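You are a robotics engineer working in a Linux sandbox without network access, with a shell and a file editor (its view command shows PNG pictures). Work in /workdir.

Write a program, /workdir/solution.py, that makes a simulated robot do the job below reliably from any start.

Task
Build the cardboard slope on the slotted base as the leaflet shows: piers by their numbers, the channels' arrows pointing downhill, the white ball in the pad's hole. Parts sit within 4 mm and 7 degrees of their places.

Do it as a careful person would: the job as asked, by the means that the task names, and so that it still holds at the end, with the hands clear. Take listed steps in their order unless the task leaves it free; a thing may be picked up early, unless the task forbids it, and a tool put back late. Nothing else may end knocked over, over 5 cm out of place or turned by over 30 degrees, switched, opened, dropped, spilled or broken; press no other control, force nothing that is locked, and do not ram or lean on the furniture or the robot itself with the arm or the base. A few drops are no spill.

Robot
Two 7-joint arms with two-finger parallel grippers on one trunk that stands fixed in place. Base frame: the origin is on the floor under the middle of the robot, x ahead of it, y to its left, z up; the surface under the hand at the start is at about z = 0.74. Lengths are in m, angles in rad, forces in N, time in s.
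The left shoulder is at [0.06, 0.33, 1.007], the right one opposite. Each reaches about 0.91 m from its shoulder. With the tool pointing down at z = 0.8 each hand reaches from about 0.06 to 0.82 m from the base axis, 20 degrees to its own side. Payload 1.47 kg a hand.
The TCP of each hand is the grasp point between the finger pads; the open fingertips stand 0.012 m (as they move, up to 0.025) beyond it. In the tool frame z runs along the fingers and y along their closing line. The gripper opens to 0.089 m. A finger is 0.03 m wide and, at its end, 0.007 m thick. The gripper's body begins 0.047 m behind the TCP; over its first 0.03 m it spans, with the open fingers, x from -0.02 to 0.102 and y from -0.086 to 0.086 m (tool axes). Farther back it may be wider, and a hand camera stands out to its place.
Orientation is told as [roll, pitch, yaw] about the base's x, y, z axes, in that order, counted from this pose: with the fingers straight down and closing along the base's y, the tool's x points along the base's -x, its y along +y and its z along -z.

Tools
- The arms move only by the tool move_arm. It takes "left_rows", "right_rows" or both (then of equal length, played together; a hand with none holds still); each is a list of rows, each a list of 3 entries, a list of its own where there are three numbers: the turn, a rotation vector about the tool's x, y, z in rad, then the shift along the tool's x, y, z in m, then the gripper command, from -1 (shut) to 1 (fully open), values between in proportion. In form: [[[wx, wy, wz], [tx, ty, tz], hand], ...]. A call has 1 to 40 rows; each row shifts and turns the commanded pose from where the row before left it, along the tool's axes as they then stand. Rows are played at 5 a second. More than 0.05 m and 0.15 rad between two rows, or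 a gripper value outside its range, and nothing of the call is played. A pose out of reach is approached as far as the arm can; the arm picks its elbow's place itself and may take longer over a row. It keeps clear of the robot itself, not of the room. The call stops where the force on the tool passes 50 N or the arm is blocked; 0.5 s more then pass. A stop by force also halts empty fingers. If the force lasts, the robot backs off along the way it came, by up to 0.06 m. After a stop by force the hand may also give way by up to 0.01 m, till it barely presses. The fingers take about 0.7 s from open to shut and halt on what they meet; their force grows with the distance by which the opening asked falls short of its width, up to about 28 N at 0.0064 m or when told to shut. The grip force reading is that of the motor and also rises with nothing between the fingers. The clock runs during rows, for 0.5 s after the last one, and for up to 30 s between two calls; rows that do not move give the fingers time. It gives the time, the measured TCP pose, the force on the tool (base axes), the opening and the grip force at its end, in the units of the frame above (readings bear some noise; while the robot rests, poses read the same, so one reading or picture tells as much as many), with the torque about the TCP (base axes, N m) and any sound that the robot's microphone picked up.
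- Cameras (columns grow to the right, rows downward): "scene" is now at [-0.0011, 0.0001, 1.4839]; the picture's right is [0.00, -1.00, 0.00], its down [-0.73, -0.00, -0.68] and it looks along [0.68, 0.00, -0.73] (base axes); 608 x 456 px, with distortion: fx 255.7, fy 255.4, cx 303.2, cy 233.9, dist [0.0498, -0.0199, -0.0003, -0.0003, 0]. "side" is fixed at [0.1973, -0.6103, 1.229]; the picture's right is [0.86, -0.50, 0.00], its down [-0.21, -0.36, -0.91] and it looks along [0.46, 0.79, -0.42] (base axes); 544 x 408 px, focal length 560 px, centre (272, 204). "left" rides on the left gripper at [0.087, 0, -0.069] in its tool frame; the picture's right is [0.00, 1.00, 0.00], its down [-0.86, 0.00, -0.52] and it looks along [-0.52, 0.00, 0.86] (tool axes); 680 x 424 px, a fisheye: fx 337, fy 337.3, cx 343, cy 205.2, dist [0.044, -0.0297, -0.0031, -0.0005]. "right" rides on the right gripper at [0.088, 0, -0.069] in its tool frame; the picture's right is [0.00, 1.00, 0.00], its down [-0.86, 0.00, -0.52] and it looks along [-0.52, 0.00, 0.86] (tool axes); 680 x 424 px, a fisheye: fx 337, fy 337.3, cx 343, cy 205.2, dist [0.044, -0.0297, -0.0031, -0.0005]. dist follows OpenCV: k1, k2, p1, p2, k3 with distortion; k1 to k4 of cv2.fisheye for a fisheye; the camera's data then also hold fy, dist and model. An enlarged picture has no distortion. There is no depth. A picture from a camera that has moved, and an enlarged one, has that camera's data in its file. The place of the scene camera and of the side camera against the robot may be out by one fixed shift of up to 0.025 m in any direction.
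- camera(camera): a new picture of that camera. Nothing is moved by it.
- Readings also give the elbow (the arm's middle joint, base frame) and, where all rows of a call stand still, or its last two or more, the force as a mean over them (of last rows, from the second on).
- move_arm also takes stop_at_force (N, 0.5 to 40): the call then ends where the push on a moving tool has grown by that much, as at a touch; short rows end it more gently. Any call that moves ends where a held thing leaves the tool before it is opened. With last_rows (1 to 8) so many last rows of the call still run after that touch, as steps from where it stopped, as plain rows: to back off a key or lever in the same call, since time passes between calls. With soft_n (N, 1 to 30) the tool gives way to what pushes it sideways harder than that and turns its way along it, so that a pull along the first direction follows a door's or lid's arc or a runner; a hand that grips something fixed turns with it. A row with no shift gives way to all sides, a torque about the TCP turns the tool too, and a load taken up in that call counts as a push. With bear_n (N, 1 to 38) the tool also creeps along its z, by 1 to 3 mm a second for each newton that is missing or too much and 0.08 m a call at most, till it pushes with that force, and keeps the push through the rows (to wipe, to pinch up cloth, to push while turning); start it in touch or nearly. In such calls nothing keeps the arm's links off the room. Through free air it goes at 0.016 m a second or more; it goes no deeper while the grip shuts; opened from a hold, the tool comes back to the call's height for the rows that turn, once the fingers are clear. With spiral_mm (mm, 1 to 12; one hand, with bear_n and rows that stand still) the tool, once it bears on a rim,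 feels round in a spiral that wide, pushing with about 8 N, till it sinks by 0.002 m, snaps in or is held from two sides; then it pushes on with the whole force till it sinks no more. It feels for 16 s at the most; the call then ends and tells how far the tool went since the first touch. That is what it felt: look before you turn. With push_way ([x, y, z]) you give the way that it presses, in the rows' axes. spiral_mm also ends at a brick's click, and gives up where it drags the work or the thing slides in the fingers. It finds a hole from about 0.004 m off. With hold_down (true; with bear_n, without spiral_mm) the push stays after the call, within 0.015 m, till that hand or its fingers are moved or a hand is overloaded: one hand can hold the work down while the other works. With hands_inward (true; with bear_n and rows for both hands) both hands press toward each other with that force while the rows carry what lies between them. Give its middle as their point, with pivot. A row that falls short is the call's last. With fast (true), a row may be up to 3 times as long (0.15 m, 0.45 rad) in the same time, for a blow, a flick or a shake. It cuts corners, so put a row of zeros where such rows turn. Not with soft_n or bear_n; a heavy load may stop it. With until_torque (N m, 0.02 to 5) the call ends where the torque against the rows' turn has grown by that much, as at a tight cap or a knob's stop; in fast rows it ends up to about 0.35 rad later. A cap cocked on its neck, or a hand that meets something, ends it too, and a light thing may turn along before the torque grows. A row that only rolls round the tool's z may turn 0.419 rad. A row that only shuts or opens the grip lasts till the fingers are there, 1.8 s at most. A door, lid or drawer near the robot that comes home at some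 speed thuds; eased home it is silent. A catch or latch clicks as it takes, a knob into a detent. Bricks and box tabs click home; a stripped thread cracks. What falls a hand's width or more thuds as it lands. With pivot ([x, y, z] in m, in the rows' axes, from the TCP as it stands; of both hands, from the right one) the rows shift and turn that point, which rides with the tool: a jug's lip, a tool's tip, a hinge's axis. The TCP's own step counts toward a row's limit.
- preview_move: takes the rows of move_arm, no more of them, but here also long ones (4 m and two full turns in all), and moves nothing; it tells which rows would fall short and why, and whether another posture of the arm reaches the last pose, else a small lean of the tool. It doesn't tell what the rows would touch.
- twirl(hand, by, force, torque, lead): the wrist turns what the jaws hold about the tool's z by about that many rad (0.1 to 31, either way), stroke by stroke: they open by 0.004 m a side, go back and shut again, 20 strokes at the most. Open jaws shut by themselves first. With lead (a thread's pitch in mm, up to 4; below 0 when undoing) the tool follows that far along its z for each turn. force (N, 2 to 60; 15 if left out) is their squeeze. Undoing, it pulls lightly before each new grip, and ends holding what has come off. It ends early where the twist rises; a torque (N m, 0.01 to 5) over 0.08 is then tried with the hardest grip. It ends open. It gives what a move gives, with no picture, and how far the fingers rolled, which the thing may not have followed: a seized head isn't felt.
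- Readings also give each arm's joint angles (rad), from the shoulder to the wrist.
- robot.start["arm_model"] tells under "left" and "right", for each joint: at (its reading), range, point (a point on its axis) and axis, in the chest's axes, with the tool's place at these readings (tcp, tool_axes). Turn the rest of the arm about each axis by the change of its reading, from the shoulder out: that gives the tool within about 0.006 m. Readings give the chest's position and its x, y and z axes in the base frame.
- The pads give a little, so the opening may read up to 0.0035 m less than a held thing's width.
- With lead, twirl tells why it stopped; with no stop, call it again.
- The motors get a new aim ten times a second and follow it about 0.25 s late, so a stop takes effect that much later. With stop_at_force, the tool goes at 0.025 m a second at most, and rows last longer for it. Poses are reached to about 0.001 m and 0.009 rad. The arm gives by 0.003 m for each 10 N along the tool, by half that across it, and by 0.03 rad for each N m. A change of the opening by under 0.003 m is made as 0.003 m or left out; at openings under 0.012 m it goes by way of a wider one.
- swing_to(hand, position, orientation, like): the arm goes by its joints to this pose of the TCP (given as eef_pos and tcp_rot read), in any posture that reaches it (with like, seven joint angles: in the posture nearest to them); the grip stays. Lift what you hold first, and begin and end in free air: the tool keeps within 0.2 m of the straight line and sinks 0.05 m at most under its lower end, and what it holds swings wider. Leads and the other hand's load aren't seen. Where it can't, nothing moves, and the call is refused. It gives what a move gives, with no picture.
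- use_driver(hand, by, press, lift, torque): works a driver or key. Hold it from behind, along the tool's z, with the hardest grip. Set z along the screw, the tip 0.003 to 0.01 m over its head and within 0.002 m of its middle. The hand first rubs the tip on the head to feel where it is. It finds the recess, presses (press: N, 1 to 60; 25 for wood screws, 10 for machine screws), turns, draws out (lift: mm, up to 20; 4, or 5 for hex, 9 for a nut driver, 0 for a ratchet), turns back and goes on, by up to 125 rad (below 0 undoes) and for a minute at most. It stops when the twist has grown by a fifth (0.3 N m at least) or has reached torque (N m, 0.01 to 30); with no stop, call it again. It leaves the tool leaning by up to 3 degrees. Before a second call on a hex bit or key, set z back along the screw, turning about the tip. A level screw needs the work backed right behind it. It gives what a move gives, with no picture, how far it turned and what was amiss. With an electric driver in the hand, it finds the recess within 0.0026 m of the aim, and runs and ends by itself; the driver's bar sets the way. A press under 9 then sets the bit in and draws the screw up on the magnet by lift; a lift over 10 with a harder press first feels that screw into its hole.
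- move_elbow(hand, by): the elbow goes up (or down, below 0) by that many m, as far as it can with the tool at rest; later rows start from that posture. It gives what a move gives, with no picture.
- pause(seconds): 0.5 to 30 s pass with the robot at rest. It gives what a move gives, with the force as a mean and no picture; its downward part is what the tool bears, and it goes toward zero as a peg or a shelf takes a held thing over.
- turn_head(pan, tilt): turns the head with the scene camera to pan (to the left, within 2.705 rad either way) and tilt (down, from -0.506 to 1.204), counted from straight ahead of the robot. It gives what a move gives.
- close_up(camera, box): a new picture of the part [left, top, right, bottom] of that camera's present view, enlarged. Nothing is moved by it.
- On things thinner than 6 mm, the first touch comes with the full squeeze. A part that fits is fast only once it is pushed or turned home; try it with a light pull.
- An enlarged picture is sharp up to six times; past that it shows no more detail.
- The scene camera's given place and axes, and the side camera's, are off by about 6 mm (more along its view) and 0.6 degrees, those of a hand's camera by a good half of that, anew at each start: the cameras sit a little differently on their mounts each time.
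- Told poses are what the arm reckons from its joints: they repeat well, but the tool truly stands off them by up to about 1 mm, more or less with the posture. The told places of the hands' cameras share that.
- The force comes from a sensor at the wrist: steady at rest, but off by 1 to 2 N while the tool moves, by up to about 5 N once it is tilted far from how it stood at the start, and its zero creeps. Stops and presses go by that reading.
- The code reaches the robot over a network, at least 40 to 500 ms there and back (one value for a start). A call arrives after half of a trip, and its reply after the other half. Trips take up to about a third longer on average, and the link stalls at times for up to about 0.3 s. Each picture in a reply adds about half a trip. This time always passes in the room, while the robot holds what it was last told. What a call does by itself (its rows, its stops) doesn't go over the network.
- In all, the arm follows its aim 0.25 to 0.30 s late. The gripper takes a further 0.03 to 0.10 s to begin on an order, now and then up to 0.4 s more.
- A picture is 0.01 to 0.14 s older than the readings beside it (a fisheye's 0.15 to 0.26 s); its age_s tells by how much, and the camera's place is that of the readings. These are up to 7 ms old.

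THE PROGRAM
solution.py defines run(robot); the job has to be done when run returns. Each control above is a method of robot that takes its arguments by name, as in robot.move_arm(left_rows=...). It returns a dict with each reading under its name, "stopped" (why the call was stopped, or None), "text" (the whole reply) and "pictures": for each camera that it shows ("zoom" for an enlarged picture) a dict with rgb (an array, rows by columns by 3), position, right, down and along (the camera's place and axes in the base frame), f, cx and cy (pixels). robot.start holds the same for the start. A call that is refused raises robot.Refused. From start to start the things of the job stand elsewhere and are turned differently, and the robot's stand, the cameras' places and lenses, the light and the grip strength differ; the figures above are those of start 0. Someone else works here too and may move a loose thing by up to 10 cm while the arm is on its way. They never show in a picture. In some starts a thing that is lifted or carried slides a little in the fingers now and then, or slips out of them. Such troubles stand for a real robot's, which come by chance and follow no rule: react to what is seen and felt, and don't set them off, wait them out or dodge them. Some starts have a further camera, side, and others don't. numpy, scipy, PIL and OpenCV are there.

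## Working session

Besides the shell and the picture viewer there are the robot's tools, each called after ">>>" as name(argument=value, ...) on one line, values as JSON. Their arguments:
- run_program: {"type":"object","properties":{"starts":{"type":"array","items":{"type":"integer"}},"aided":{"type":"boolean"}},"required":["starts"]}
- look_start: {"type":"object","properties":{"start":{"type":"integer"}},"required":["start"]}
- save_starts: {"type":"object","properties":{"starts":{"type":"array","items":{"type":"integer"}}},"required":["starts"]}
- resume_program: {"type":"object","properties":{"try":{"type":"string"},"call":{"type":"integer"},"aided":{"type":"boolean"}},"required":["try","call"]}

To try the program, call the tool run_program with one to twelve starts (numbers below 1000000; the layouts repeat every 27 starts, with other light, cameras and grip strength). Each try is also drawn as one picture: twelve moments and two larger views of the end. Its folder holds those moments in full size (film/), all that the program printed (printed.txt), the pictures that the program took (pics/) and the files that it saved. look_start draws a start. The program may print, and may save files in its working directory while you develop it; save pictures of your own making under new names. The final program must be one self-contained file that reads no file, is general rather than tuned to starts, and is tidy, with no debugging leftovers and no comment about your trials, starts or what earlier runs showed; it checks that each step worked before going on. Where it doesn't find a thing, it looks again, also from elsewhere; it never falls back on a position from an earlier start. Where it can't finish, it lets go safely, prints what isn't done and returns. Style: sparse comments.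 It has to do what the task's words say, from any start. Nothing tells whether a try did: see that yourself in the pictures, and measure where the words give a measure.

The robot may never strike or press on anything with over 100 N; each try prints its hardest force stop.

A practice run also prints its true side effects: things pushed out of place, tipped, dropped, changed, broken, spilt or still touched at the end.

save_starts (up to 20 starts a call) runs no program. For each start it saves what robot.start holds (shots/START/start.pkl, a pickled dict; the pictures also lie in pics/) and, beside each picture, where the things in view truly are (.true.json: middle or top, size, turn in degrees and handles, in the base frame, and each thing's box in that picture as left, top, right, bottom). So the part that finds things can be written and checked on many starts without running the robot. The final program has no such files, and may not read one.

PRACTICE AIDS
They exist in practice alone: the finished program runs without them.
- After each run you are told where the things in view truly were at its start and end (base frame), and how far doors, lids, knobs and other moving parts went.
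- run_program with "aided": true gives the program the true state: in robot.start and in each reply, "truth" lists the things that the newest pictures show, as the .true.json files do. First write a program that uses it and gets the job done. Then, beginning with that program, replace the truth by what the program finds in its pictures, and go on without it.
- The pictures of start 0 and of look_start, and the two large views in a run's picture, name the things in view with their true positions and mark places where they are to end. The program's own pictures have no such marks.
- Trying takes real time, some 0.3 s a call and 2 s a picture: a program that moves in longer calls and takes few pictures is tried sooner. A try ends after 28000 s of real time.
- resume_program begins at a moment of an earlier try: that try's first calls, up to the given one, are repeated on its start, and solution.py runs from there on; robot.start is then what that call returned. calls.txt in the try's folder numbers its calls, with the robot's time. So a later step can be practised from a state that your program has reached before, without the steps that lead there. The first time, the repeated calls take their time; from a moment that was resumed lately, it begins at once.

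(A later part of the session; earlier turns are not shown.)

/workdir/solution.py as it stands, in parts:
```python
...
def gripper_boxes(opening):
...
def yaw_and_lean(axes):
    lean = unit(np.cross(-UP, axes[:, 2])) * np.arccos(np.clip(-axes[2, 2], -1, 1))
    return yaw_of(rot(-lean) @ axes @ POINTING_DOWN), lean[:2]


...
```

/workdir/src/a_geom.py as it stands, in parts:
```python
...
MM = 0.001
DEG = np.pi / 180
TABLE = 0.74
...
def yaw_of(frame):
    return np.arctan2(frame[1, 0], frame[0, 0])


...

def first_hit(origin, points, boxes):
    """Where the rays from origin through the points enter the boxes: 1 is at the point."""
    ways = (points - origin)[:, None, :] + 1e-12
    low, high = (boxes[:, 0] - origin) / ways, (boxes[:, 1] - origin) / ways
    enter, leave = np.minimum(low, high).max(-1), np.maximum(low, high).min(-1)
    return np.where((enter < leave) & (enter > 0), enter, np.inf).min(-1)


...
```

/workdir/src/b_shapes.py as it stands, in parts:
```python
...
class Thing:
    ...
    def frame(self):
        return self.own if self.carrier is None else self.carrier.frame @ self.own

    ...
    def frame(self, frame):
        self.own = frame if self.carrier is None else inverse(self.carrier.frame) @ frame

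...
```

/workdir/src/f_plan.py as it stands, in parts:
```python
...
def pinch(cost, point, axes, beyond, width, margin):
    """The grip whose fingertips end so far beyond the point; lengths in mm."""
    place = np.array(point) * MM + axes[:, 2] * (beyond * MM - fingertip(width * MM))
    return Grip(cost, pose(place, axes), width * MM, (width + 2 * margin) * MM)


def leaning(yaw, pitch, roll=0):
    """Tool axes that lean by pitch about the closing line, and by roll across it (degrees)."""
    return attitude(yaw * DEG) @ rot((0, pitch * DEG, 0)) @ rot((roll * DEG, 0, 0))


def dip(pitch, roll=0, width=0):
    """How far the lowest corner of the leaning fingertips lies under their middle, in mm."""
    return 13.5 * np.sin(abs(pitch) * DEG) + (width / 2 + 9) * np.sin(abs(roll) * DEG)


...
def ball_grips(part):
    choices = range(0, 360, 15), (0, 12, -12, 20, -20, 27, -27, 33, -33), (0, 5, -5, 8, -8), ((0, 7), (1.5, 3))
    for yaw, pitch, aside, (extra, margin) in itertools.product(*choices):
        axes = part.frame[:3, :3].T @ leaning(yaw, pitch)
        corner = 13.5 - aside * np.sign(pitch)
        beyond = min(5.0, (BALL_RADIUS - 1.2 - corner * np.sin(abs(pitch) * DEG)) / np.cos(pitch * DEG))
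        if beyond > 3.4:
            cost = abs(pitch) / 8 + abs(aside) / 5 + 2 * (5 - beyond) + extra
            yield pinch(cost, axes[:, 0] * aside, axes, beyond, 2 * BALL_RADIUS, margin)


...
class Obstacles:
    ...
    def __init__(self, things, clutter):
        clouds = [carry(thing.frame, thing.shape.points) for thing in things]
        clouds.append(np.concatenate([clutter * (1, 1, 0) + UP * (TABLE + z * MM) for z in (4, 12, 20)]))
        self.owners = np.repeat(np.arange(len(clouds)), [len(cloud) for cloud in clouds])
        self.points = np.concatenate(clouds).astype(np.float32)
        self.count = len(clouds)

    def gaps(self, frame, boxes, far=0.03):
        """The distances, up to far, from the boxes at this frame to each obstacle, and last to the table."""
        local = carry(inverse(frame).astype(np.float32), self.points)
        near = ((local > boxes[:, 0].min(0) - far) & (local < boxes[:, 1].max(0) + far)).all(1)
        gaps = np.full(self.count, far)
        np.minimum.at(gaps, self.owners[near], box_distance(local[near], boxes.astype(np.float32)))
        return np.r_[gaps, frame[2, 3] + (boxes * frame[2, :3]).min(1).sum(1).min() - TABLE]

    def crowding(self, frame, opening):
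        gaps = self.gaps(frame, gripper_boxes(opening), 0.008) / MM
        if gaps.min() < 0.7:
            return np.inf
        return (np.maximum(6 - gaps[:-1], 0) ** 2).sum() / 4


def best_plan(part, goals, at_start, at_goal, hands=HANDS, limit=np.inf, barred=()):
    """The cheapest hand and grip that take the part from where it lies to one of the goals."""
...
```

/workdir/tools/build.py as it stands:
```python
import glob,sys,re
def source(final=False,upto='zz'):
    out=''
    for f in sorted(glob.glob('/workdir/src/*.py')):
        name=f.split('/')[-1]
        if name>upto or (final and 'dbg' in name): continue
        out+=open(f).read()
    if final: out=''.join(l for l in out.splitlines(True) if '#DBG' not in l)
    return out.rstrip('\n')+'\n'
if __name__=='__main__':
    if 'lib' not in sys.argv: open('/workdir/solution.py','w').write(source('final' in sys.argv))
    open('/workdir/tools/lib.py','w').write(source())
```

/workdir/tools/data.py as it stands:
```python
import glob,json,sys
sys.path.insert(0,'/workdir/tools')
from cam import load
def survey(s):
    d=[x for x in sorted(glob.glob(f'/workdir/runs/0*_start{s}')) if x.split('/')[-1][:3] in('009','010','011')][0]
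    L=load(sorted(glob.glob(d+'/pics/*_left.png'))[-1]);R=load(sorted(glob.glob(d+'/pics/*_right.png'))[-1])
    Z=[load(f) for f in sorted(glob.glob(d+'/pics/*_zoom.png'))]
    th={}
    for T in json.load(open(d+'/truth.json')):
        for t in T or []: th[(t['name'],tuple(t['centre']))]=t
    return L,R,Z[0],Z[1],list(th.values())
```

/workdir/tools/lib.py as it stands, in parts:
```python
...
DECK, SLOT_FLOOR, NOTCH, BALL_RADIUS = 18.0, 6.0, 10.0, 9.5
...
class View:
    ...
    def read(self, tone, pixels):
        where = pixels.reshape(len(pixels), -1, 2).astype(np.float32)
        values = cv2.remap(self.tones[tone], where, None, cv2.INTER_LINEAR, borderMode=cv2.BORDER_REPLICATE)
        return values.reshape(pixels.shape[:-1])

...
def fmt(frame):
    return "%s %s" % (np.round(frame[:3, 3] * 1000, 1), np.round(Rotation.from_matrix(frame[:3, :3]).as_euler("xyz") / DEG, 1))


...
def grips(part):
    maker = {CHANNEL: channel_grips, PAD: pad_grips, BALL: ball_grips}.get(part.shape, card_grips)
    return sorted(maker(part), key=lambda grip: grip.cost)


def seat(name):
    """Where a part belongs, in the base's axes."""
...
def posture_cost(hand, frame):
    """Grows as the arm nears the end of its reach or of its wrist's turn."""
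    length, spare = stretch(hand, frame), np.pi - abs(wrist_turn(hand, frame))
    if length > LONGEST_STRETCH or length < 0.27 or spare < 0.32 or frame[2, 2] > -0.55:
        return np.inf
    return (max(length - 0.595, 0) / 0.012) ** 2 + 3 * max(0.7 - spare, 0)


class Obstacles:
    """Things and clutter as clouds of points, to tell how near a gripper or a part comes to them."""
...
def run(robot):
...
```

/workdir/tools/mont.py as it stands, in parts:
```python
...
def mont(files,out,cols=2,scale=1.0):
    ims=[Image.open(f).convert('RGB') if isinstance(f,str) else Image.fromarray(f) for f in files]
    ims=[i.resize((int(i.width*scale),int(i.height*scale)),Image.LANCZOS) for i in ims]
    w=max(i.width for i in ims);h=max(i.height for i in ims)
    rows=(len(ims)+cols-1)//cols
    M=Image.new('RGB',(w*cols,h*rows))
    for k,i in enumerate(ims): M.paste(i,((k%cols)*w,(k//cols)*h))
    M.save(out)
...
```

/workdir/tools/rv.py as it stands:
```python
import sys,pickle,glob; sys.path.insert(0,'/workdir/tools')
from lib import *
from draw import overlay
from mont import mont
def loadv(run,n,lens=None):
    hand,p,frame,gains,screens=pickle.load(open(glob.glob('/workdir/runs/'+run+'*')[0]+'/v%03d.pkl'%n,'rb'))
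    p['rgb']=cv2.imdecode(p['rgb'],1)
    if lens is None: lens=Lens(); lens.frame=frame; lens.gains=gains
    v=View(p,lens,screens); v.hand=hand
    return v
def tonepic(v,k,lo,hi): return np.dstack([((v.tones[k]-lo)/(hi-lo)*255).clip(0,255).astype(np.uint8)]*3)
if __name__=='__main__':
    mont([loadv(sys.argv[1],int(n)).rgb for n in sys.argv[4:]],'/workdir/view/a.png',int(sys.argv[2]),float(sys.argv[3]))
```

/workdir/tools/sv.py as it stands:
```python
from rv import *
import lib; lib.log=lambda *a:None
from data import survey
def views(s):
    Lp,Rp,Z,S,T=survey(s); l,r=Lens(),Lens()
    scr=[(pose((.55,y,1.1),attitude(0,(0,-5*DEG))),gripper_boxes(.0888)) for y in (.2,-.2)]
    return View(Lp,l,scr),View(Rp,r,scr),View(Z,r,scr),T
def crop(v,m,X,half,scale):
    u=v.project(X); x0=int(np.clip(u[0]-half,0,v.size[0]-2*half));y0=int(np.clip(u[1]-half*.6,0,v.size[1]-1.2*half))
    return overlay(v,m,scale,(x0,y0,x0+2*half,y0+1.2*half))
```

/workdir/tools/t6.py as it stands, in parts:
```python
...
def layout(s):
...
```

View /workdir/start0/pics/000_scene.png

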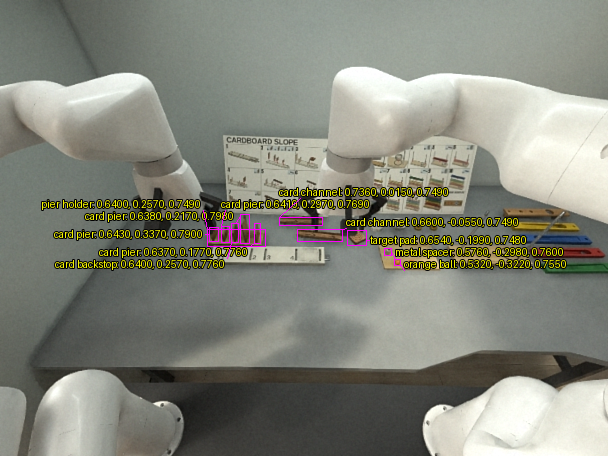

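```bash
cd /workdir/tools; cat > lay3.py <<'E'
from t6 import *
for s in range(27):
    W,cl=layout(s)
    f=lambda n:'%4.0f %4.0f %4.0f'%(*(W[n].frame[:2,3]*1000),yaw_of(W[n].frame)/DEG)
    print('%2d'%s,'B',f('base'),'|H',f('holder'),'|C',f('lower channel'),'|',f('upper channel'),'|P',f('pad'),'|O',f('ball')[:9],'|L',f('leaf0')[:9],f('leaf1')[:9])
E
python lay3.py
cat > m3.py <<'E'
from sv import *
ims=[]
for s in map(int,sys.argv[1:]):
    VL,VR,VZ,T=views(s)
    ims+= [np.ascontiguousarray(VL.rgb)[:300],np.ascontiguousarray(VR.rgb)[:300]]
mont(ims,'/workdir/view/a.png',2,1.0)
E
python m3.py 0 4 24 26
```

```text
 0 B  556  133  -90 |H  640  257  -92 |C  660  -55  -97 |  736   15  -92 |P  654 -199   31 |O  773 -197 |L  776  116  787 -437
 1 B  561  130  -90 |H  662  290  -96 |C  665  -20  -84 |  735   77  -92 |P  610 -171  -87 |O  775 -129 |L  787  206  802 -447
 2 B  564   33  -90 |H  660  251  -74 |C  636 -175  -94 |  717   44 -120 |P  555 -276  131 |O  740 -166 |L  799   37  797 -538
 3 B  561   31  -90 |H  684  196  -96 |C  634  -33   90 |  714  -54  -90 |P  636 -243  -99 |O  785 -210 |L  792   47  794 -544
 4 B  566  -30  -90 |H  715  117  -88 |C  659 -107  -84 |  729 -141  -91 |P  616 -371   49 |O  832 -322 |L  791  -61  808 -590
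 5 B  561   81  -90 |H  677  293  -99 |C  647 -129 -108 |  724  -68   94 |P  534 -260 -160 |O  810 -191 |L  794  102  797 -493
 6 B  561   32  -90 |H  702  246  -79 |C  671  -61   93 |  728 -142  -92 |P  639 -254   70 |O  576 -243 |L  786   89  798 -536
 7 B  559   31  -90 |H  687  117  -77 |C  658 -122  -95 |  719 -140  -85 |P  567 -233 -158 |O  644 -287 |L  798 -545  782  -31
 8 B  609   80  -90 |H  711  312  -73 |C  670 -129  -91 |  743  -41 -104 |P  571 -231  155 |O  716 -285 |L  853 -499  840   95
 9 B  559  133  -90 |H  689  234 -110 |C  646  -29  -93 |  721  -19  -83 |P  601 -172  135 |O  763 -226 |L  796 -445  792   84
10 B  562   32  -90 |H  695  217  -92 |C  637 -108 -112 |  722 -132  -91 |P  538 -295   -7 |O  772 -207 |L  803 -542  794   80
11 B  561   30  -90 |H  661  204 -104 |C  656  -15   70 |  729 -120  -91 |P  563 -287   50 |O  812 -187 |L  780   81  800 -553
12 B  559   34  -90 |H  666  174 -108 |C  674  -73   92 |  729 -120  -91 |P  626 -307    4 |O  831 -296 |L  797 -535  772   62
13 B  553   35  -90 |H  648  251  -81 |C  641  -85 -105 |  726 -114  -95 |P  567 -282   74 |O  664 -295 |L  797 -536  787  104
14 B  560  -18  -90 |H  653  197  -86 |C  653  -85  113 |  751 -157  -92 |P  492 -192  -13 |O  654 -349 |L  808 -113  799 -594
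15 B  557   83  -90 |H  658  304  -76 |C  625 -120 -116 |  726  -45  -77 |P  507 -166  -63 |O  801 -202 |L  799 -498  802  103
16 B  562   33  -90 |H  639  273  -71 |C  658  -70  -87 |  729  -92  -89 |P  513 -247  170 |O  802 -240 |L  802 -544  784   34
17 B  557   29  -90 |H  702  229 -104 |C  656  -26   93 |  724  -32   89 |P  535 -253  -76 |O  713 -167 |L  787   77  798 -543
18 B  567   79  -90 |H  678  190  -94 |C  655  -44  -88 |  718  -71  -87 |P  578 -189 -103 |O  847 -160 |L  811 -503  787  107
19 B  552  127  -90 |H  685  202  -95 |C  616  -43   82 |  700  -24  -98 |P  481 -212  -25 |O  806 -104 |L  792  209  789 -454
20 B  609  -26  -90 |H  712  182  -88 |C  709 -196 -101 |  781 -125  -89 |P  567 -367  -96 |O  629 -289 |L  852 -596  836 -113
21 B  557  -69  -90 |H  695   70 -103 |C  658 -219  -75 |  743 -214  -77 |P  601 -387 -131 |O  864 -337 |L  802  -49  793 -640
22 B  567   33  -90 |H  694  239  -81 |C  650   -8   77 |  721 -130  -92 |P  514 -216  -83 |O  833 -270 |L  811 -547  794   33
23 B  558   31  -90 |H  653  138  -90 |C  647  -63   67 |  729 -120  -91 |P  618 -305  -11 |O  863 -235 |L  799 -543  795   85
24 B  557   32  -90 |H  680  127 -112 |C  640 -144  -96 |  726 -138  -99 |P  519 -244 -151 |O  848 -276 |L  793 -541  790  -21
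25 B  560  128  -90 |H  666  312  -81 |C  626   39   89 |  684   67  -85 |P  612 -175   -6 |O  784 -104 |L  785  209  795 -446
26 B  613  -22  -90 |H  691  143  -78 |C  701 -228  -72 |  814 -106  -90 |P  558 -309 -140 |O  730 -177 |L  860 -109  854 -601
```

View /workdir/view/a.png

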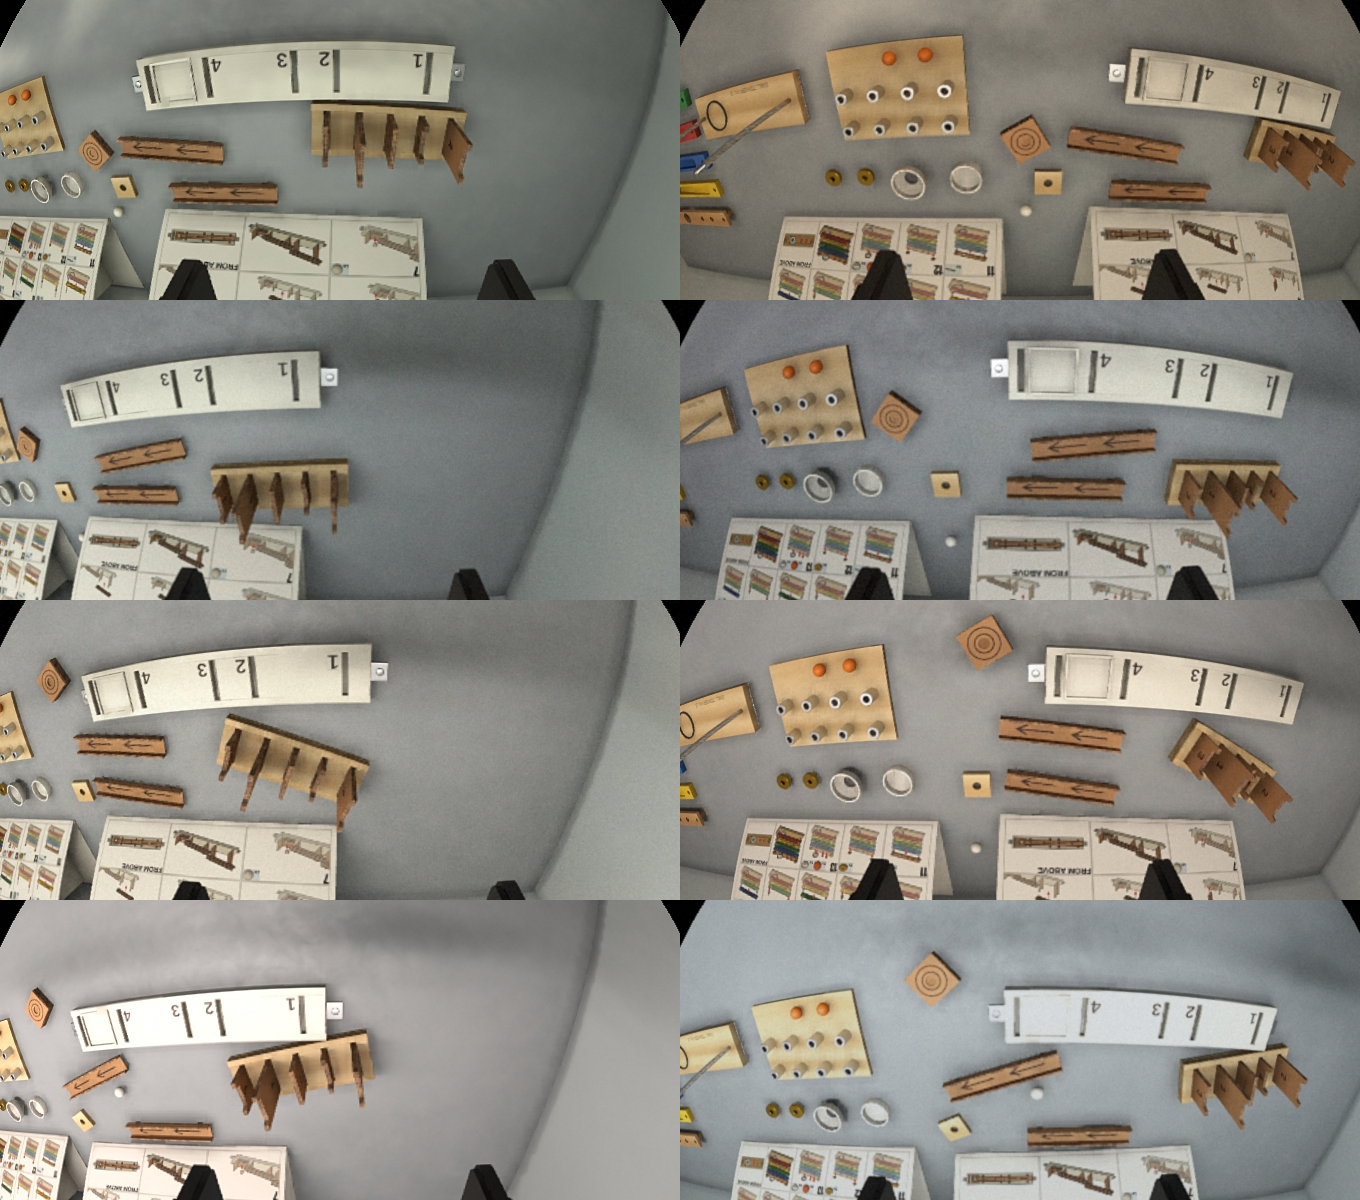

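```bash
cd /workdir; grep -n "def run" -A32 runs/011_start20/solution.py | cut -c1-170; cd tools; cat > t7.py <<'E'
from t6 import *
for s in (4,24,12):
    W,cl=layout(s)
    for n in ['pier 1','pier 2','pier 3','pier 4','pad','backstop','lower channel','upper channel']: W[n].frame=W['base'].frame@seat(n)
    names=[k for k in W if k!='ball']+['clutter','table']
    ob=Obstacles([t for k,t in W.items() if k!='ball'],cl)
    res=[]
    for g in grips(W['ball']):
        st=W['ball'].frame@g.tool
        if posture_cost('right',st)<100:
            gaps=ob.gaps(st,gripper_boxes(g.opening),0.008); y,l=yaw_and_lean(st[:3,:3])
            k=gaps[:-1].argmin()
            res.append((gaps[k]*1000,names[k],y/DEG,np.linalg.norm(l)/DEG,g.opening,posture_cost('right',st),gaps[-1]*1000))
    res.sort(reverse=True)
    print(s,len(res))
    for r in res[:4]: print('  ',['%.3g'%x if not isinstance(x,str) else x for x in r])
E
python t7.py
```

```text
5:def run(robot):
6-    log=open('log.txt','w'); probe_lib.print=lambda *a:print(*a,file=log,flush=True)
7-    b=B(robot)
8-    for h,y in (('right',-0.2),('left',0.2)):
9-        p,R=b.pose(h)
10-        b.go(h,[p[0],p[1],1.1],R)
11-    b.go('right',[0.55,-0.2,1.10],rpy(0,d(-5),0))
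12-    b.go('left',[0.55,0.2,1.10],rpy(0,d(-5),0))
13-    T=[]
14-    for h in ('left','right'):
15-        T.append(robot.camera(camera=h).get('truth'))
16-    T.append(robot.close_up(camera='right',box=[190,20,490,320]).get('truth'))
17-    b.go('right',[0.30,-0.35,1.10],rpy())
18-    robot.turn_head(pan=0,tilt=0.8)
19-    T.append(robot.close_up(camera='scene',box=[152,120,456,348]).get('truth'))
20-    json.dump(T,open('truth.json','w'))
4 148
   ['0.451', 'leaf1', '15', '33', '0.025', '0.983', '1.61']
   ['0.451', 'leaf1', '-165', '33', '0.025', '0', '1.61']
   ['-0.151', 'leaf1', '15', '33', '0.033', '0.983', '1.98']
   ['-0.151', 'leaf1', '-165', '33', '0.033', '0', '1.98']
24 70
   ['-7.86', 'leaf0', '-165', '27', '0.033', '2.03', '3.32']
   ['-7.86', 'leaf0', '-165', '27', '0.033', '1.48', '1.97']
   ['-7.86', 'leaf0', '-165', '27', '0.025', '2.03', '2.92']
   ['-7.86', 'leaf0', '-165', '27', '0.025', '1.48', '1.57']
12 144
   ['2.53', 'leaf0', '-45', '33', '0.025', '2.48', '1.61']
   ['2.22', 'leaf0', '-45', '27', '0.025', '6.66', '1.57']
   ['2.09', 'leaf0', '-30', '20', '0.025', '5.8', '1.52']
   ['1.46', 'leaf0', '-30', '33', '0.025', '0', '1.61']
```

```bash
cd /workdir; python - <<'E'
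import re
def sub(f,a,b):
    s=open(f).read(); assert s.count(a)==1,(f,a,s.count(a)); open(f,'w').write(s.replace(a,b))
sub('src/f_plan.py','''    choices = range(0, 360, 15), (0, 12, -12, 20, -20, 27, -27, 33, -33), (0, 5, -5, 8, -8), ((0, 7), (1.5, 3))
    for yaw, pitch, aside, (extra, margin) in itertools.product(*choices):
        axes = part.frame[:3, :3].T @ leaning(yaw, pitch)
        corner = 13.5 - aside * np.sign(pitch)
        beyond = min(5.0, (BALL_RADIUS - 1.2 - corner * np.sin(abs(pitch) * DEG)) / np.cos(pitch * DEG))
        if beyond > 3.4:
            cost = abs(pitch) / 8 + abs(aside) / 5 + 2 * (5 - beyond) + extra
            yield pinch(cost, axes[:, 0] * aside, axes, beyond, 2 * BALL_RADIUS, margin)
''','''    choices = range(0, 360, 15), (0, 12, -12, 22, -22, 32, -32, 42, -42, 52, -52), (0, 5, -5, 8, -8)
    for yaw, pitch, aside in itertools.product(*choices):
        if dip(pitch) - aside * np.sin(pitch * DEG) + 5 * np.cos(pitch * DEG) < BALL_RADIUS - 1:
            axes = part.frame[:3, :3].T @ leaning(yaw, pitch)
            for extra, margin in ((0, 7), (1.5, 3)):
                yield pinch(abs(pitch) / 8 + abs(aside) / 5 + extra, axes[:, 0] * aside, axes, 5, 2 * BALL_RADIUS, margin)
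''')
sub('src/f_plan.py','''        gaps = self.gaps(frame, gripper_boxes(opening), 0.008) / MM
        if gaps.min() < 0.7:
            return np.inf
        return (np.maximum(6 - gaps[:-1], 0) ** 2).sum() / 4
''','''        key = (*np.round(frame, 4).flat, opening)
        if key not in self.known:
            gaps = self.gaps(frame, gripper_boxes(opening), 0.008) / MM
            self.known[key] = np.inf if gaps.min() < 0.7 else (np.maximum(6 - gaps[:-1], 0) ** 2).sum() / 4
        return self.known[key]
''')
sub('src/f_plan.py','''        self.count = len(clouds)
''','''        self.count, self.known = len(clouds), {}
''')
sub('src/f_plan.py','''        return np.r_[gaps, frame[2, 3] + (boxes * frame[2, :3]).min(1).sum(1).min() - TABLE]''','''        return np.r_[gaps, lowest(frame, boxes) - TABLE]''')
sub('src/a_geom.py','''def first_hit(''','''def lowest(frame, boxes):
    return frame[2, 3] + (boxes * frame[2, :3]).min(1).sum(1).min()


def first_hit(''')
E
python tools/build.py lib; cd tools; python t6.py 4 24 12 21 23 18 22 3 26; python - <<'E'
from t6 import *
import cProfile,pstats
W,cl=layout(24)
for n in ['pier 1','pier 2','pier 3','pier 4','pad','backstop','lower channel','upper channel']: W[n].frame=W['base'].frame@seat(n)
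ob=Obstacles([t for k,t in W.items() if k!='ball'],cl); print(len(ob.points))
cProfile.run("p=best_plan(W['ball'],[W['base'].frame@seat('ball')],ob,ob)",'/tmp/p'); pstats.Stats('/tmp/p').sort_stats('cumtime').print_stats(12)
E
```

```text
4 p1:L1 y-178 l10 p2:L0 y-178 l0 p3:L5 y-178 l10 p4:L4 y-178 l0 pd:R2 y49 l0 bp:L6 y-178 l28 ll:R0 y-84 l0 ul:R3 y-91 l8 bl:R13 y-165 l52 0.8s
24 p1:L0 y158 l0 p2:L0 y158 l0 p3:L1 y158 l0 p4:L3 y158 l0 pd:R2 y-61 l0 bp:L2 y158 l10 ll:R1 y-96 l0 ul:R2 y-99 l8 ball NONE 0.6s
12 p1:L0 y162 l0 p2:L0 y162 l0 p3:L1 y162 l0 p4:L3 y162 l0 pd:R2 y94 l0 bp:L2 y162 l10 ll:R1 y92 l0 ul:R8 y-91 l24 bl:R16 y135 l52 0.9s
21 p1:L1 y167 l10 p2:L1 y167 l0 p3:R4 y167 l10 p4:L4 y167 l10 pd:R2 y-131 l0 bp:R6 y167 l28 ll:R0 y-75 l0 ul:R3 y-77 l0 bl:R11 y180 l42 0.5s
23 p1:L0 y-180 l0 p2:L0 y-180 l0 p3:L1 y-180 l0 p4:L3 y-180 l0 pd:R2 y79 l0 bp:L2 y-180 l10 ll:R1 y-113 l0 ul:R4 y-91 l8 bl:R11 y165 l42 0.4s
18 p1:L0 y176 l0 p2:L0 y176 l0 p3:L1 y176 l0 p4:L3 y176 l0 pd:R2 y-103 l0 bp:L1 y176 l0 ll:R0 y-88 l0 ul:R5 y-87 l16 bl:R11 y-150 l42 0.4s
22 p1:L0 y-171 l0 p2:L0 y-171 l0 p3:L1 y-171 l0 p4:L3 y-171 l0 pd:R2 y-83 l0 bp:L2 y-171 l10 ll:R1 y-103 l0 ul:R2 y-92 l0 bl:R10 y165 l32 0.5s
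3 p1:L0 y174 l0 p2:L0 y174 l0 p3:L1 y174 l0 p4:L3 y174 l0 pd:R2 y-99 l0 bp:L2 y174 l10 ll:R2 y90 l0 ul:R5 y-90 l16 bl:R8 y180 l22 0.8s
26 p1:L1 y-168 l0 p2:L0 y-168 l0 p3:L4 y-168 l10 p4:L5 y-168 l10 pd:R2 y-140 l0 backstop NONE ll:R0 y-72 l0 ul:R28 y-90 l25 bl:R6 y-150 l0 1.5s
39462
Sat Dec 26 08:32:28 2026    /tmp/p

         125248 function calls in 0.392 seconds

   Ordered by: cumulative time
   List reduced from 88 to 12 due to restriction <12>

   ncalls  tottime  percall  cumtime  percall filename:lineno(function)
        1    0.000    0.000    0.392    0.392 {built-in method builtins.exec}
        1    0.000    0.000    0.392    0.392 <string>:1(<module>)
        1    0.007    0.007    0.392    0.392 /workdir/tools/lib.py:951(best_plan)
       78    0.001    0.000    0.265    0.003 /workdir/tools/lib.py:943(crowding)
       78    0.041    0.001    0.251    0.003 /workdir/tools/lib.py:935(gaps)
     3264    0.147    0.000    0.147    0.000 {method 'reduce' of 'numpy.ufunc' objects}
       78    0.037    0.000    0.138    0.002 /workdir/tools/lib.py:72(box_distance)
     3427    0.002    0.000    0.073    0.000 {built-in method builtins.sorted}
      156    0.000    0.000    0.068    0.000 {method 'max' of 'numpy.ndarray' objects}
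     2484    0.003    0.000    0.059    0.000 /workdir/tools/lib.py:917(posture_cost)
```

```bash
cd /workdir/tools; sed -i 's/for s in (4,24,12)/for s in (24,)/; s/res\[:4\]/res[:10]/' t7.py; python t7.py; python - <<'E'
from t6 import *
W,cl=layout(24); print(fmt(W['leaf0'].frame),fmt(W['leaf1'].frame))
print([ (t['name'],t['centre'],t['size'],t['yaw']) for t in survey(24)[4] if 'leaf' in t['name'] or 'white' in t['name']])
E
```

```text
24 78
   ['-6.59', 'leaf0', '15', '52', '0.033', '0.62', '-20.2']
   ['-6.59', 'leaf0', '15', '52', '0.025', '0.62', '-20.2']
   ['-7.86', 'leaf0', '-165', '52', '0.033', '0', '2.34']
   ['-7.86', 'leaf0', '-165', '52', '0.025', '0', '2.06']
   ['-8.64', 'leaf0', '15', '42', '0.033', '1.04', '1.07']
   ['-8.64', 'leaf0', '15', '42', '0.025', '1.04', '1.07']
   ['-8.64', 'leaf0', '-165', '42', '0.033', '0', '2.89']
   ['-8.64', 'leaf0', '-165', '42', '0.025', '0', '2.56']
   ['-8.81', 'leaf0', '-165', '32', '0.033', '0.0199', '3.13']
   ['-8.81', 'leaf0', '-165', '32', '0.025', '0.0199', '2.75']
[ 793.5 -540.9  739.6] [ -0.    0.  -90.1] [790.2 -20.8 738.3] [ -0.   -0.2 -92.7]
[('white ball', [0.848, -0.276, 0.749], [0.019, 0.019, 0.019], 83.0)]
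```

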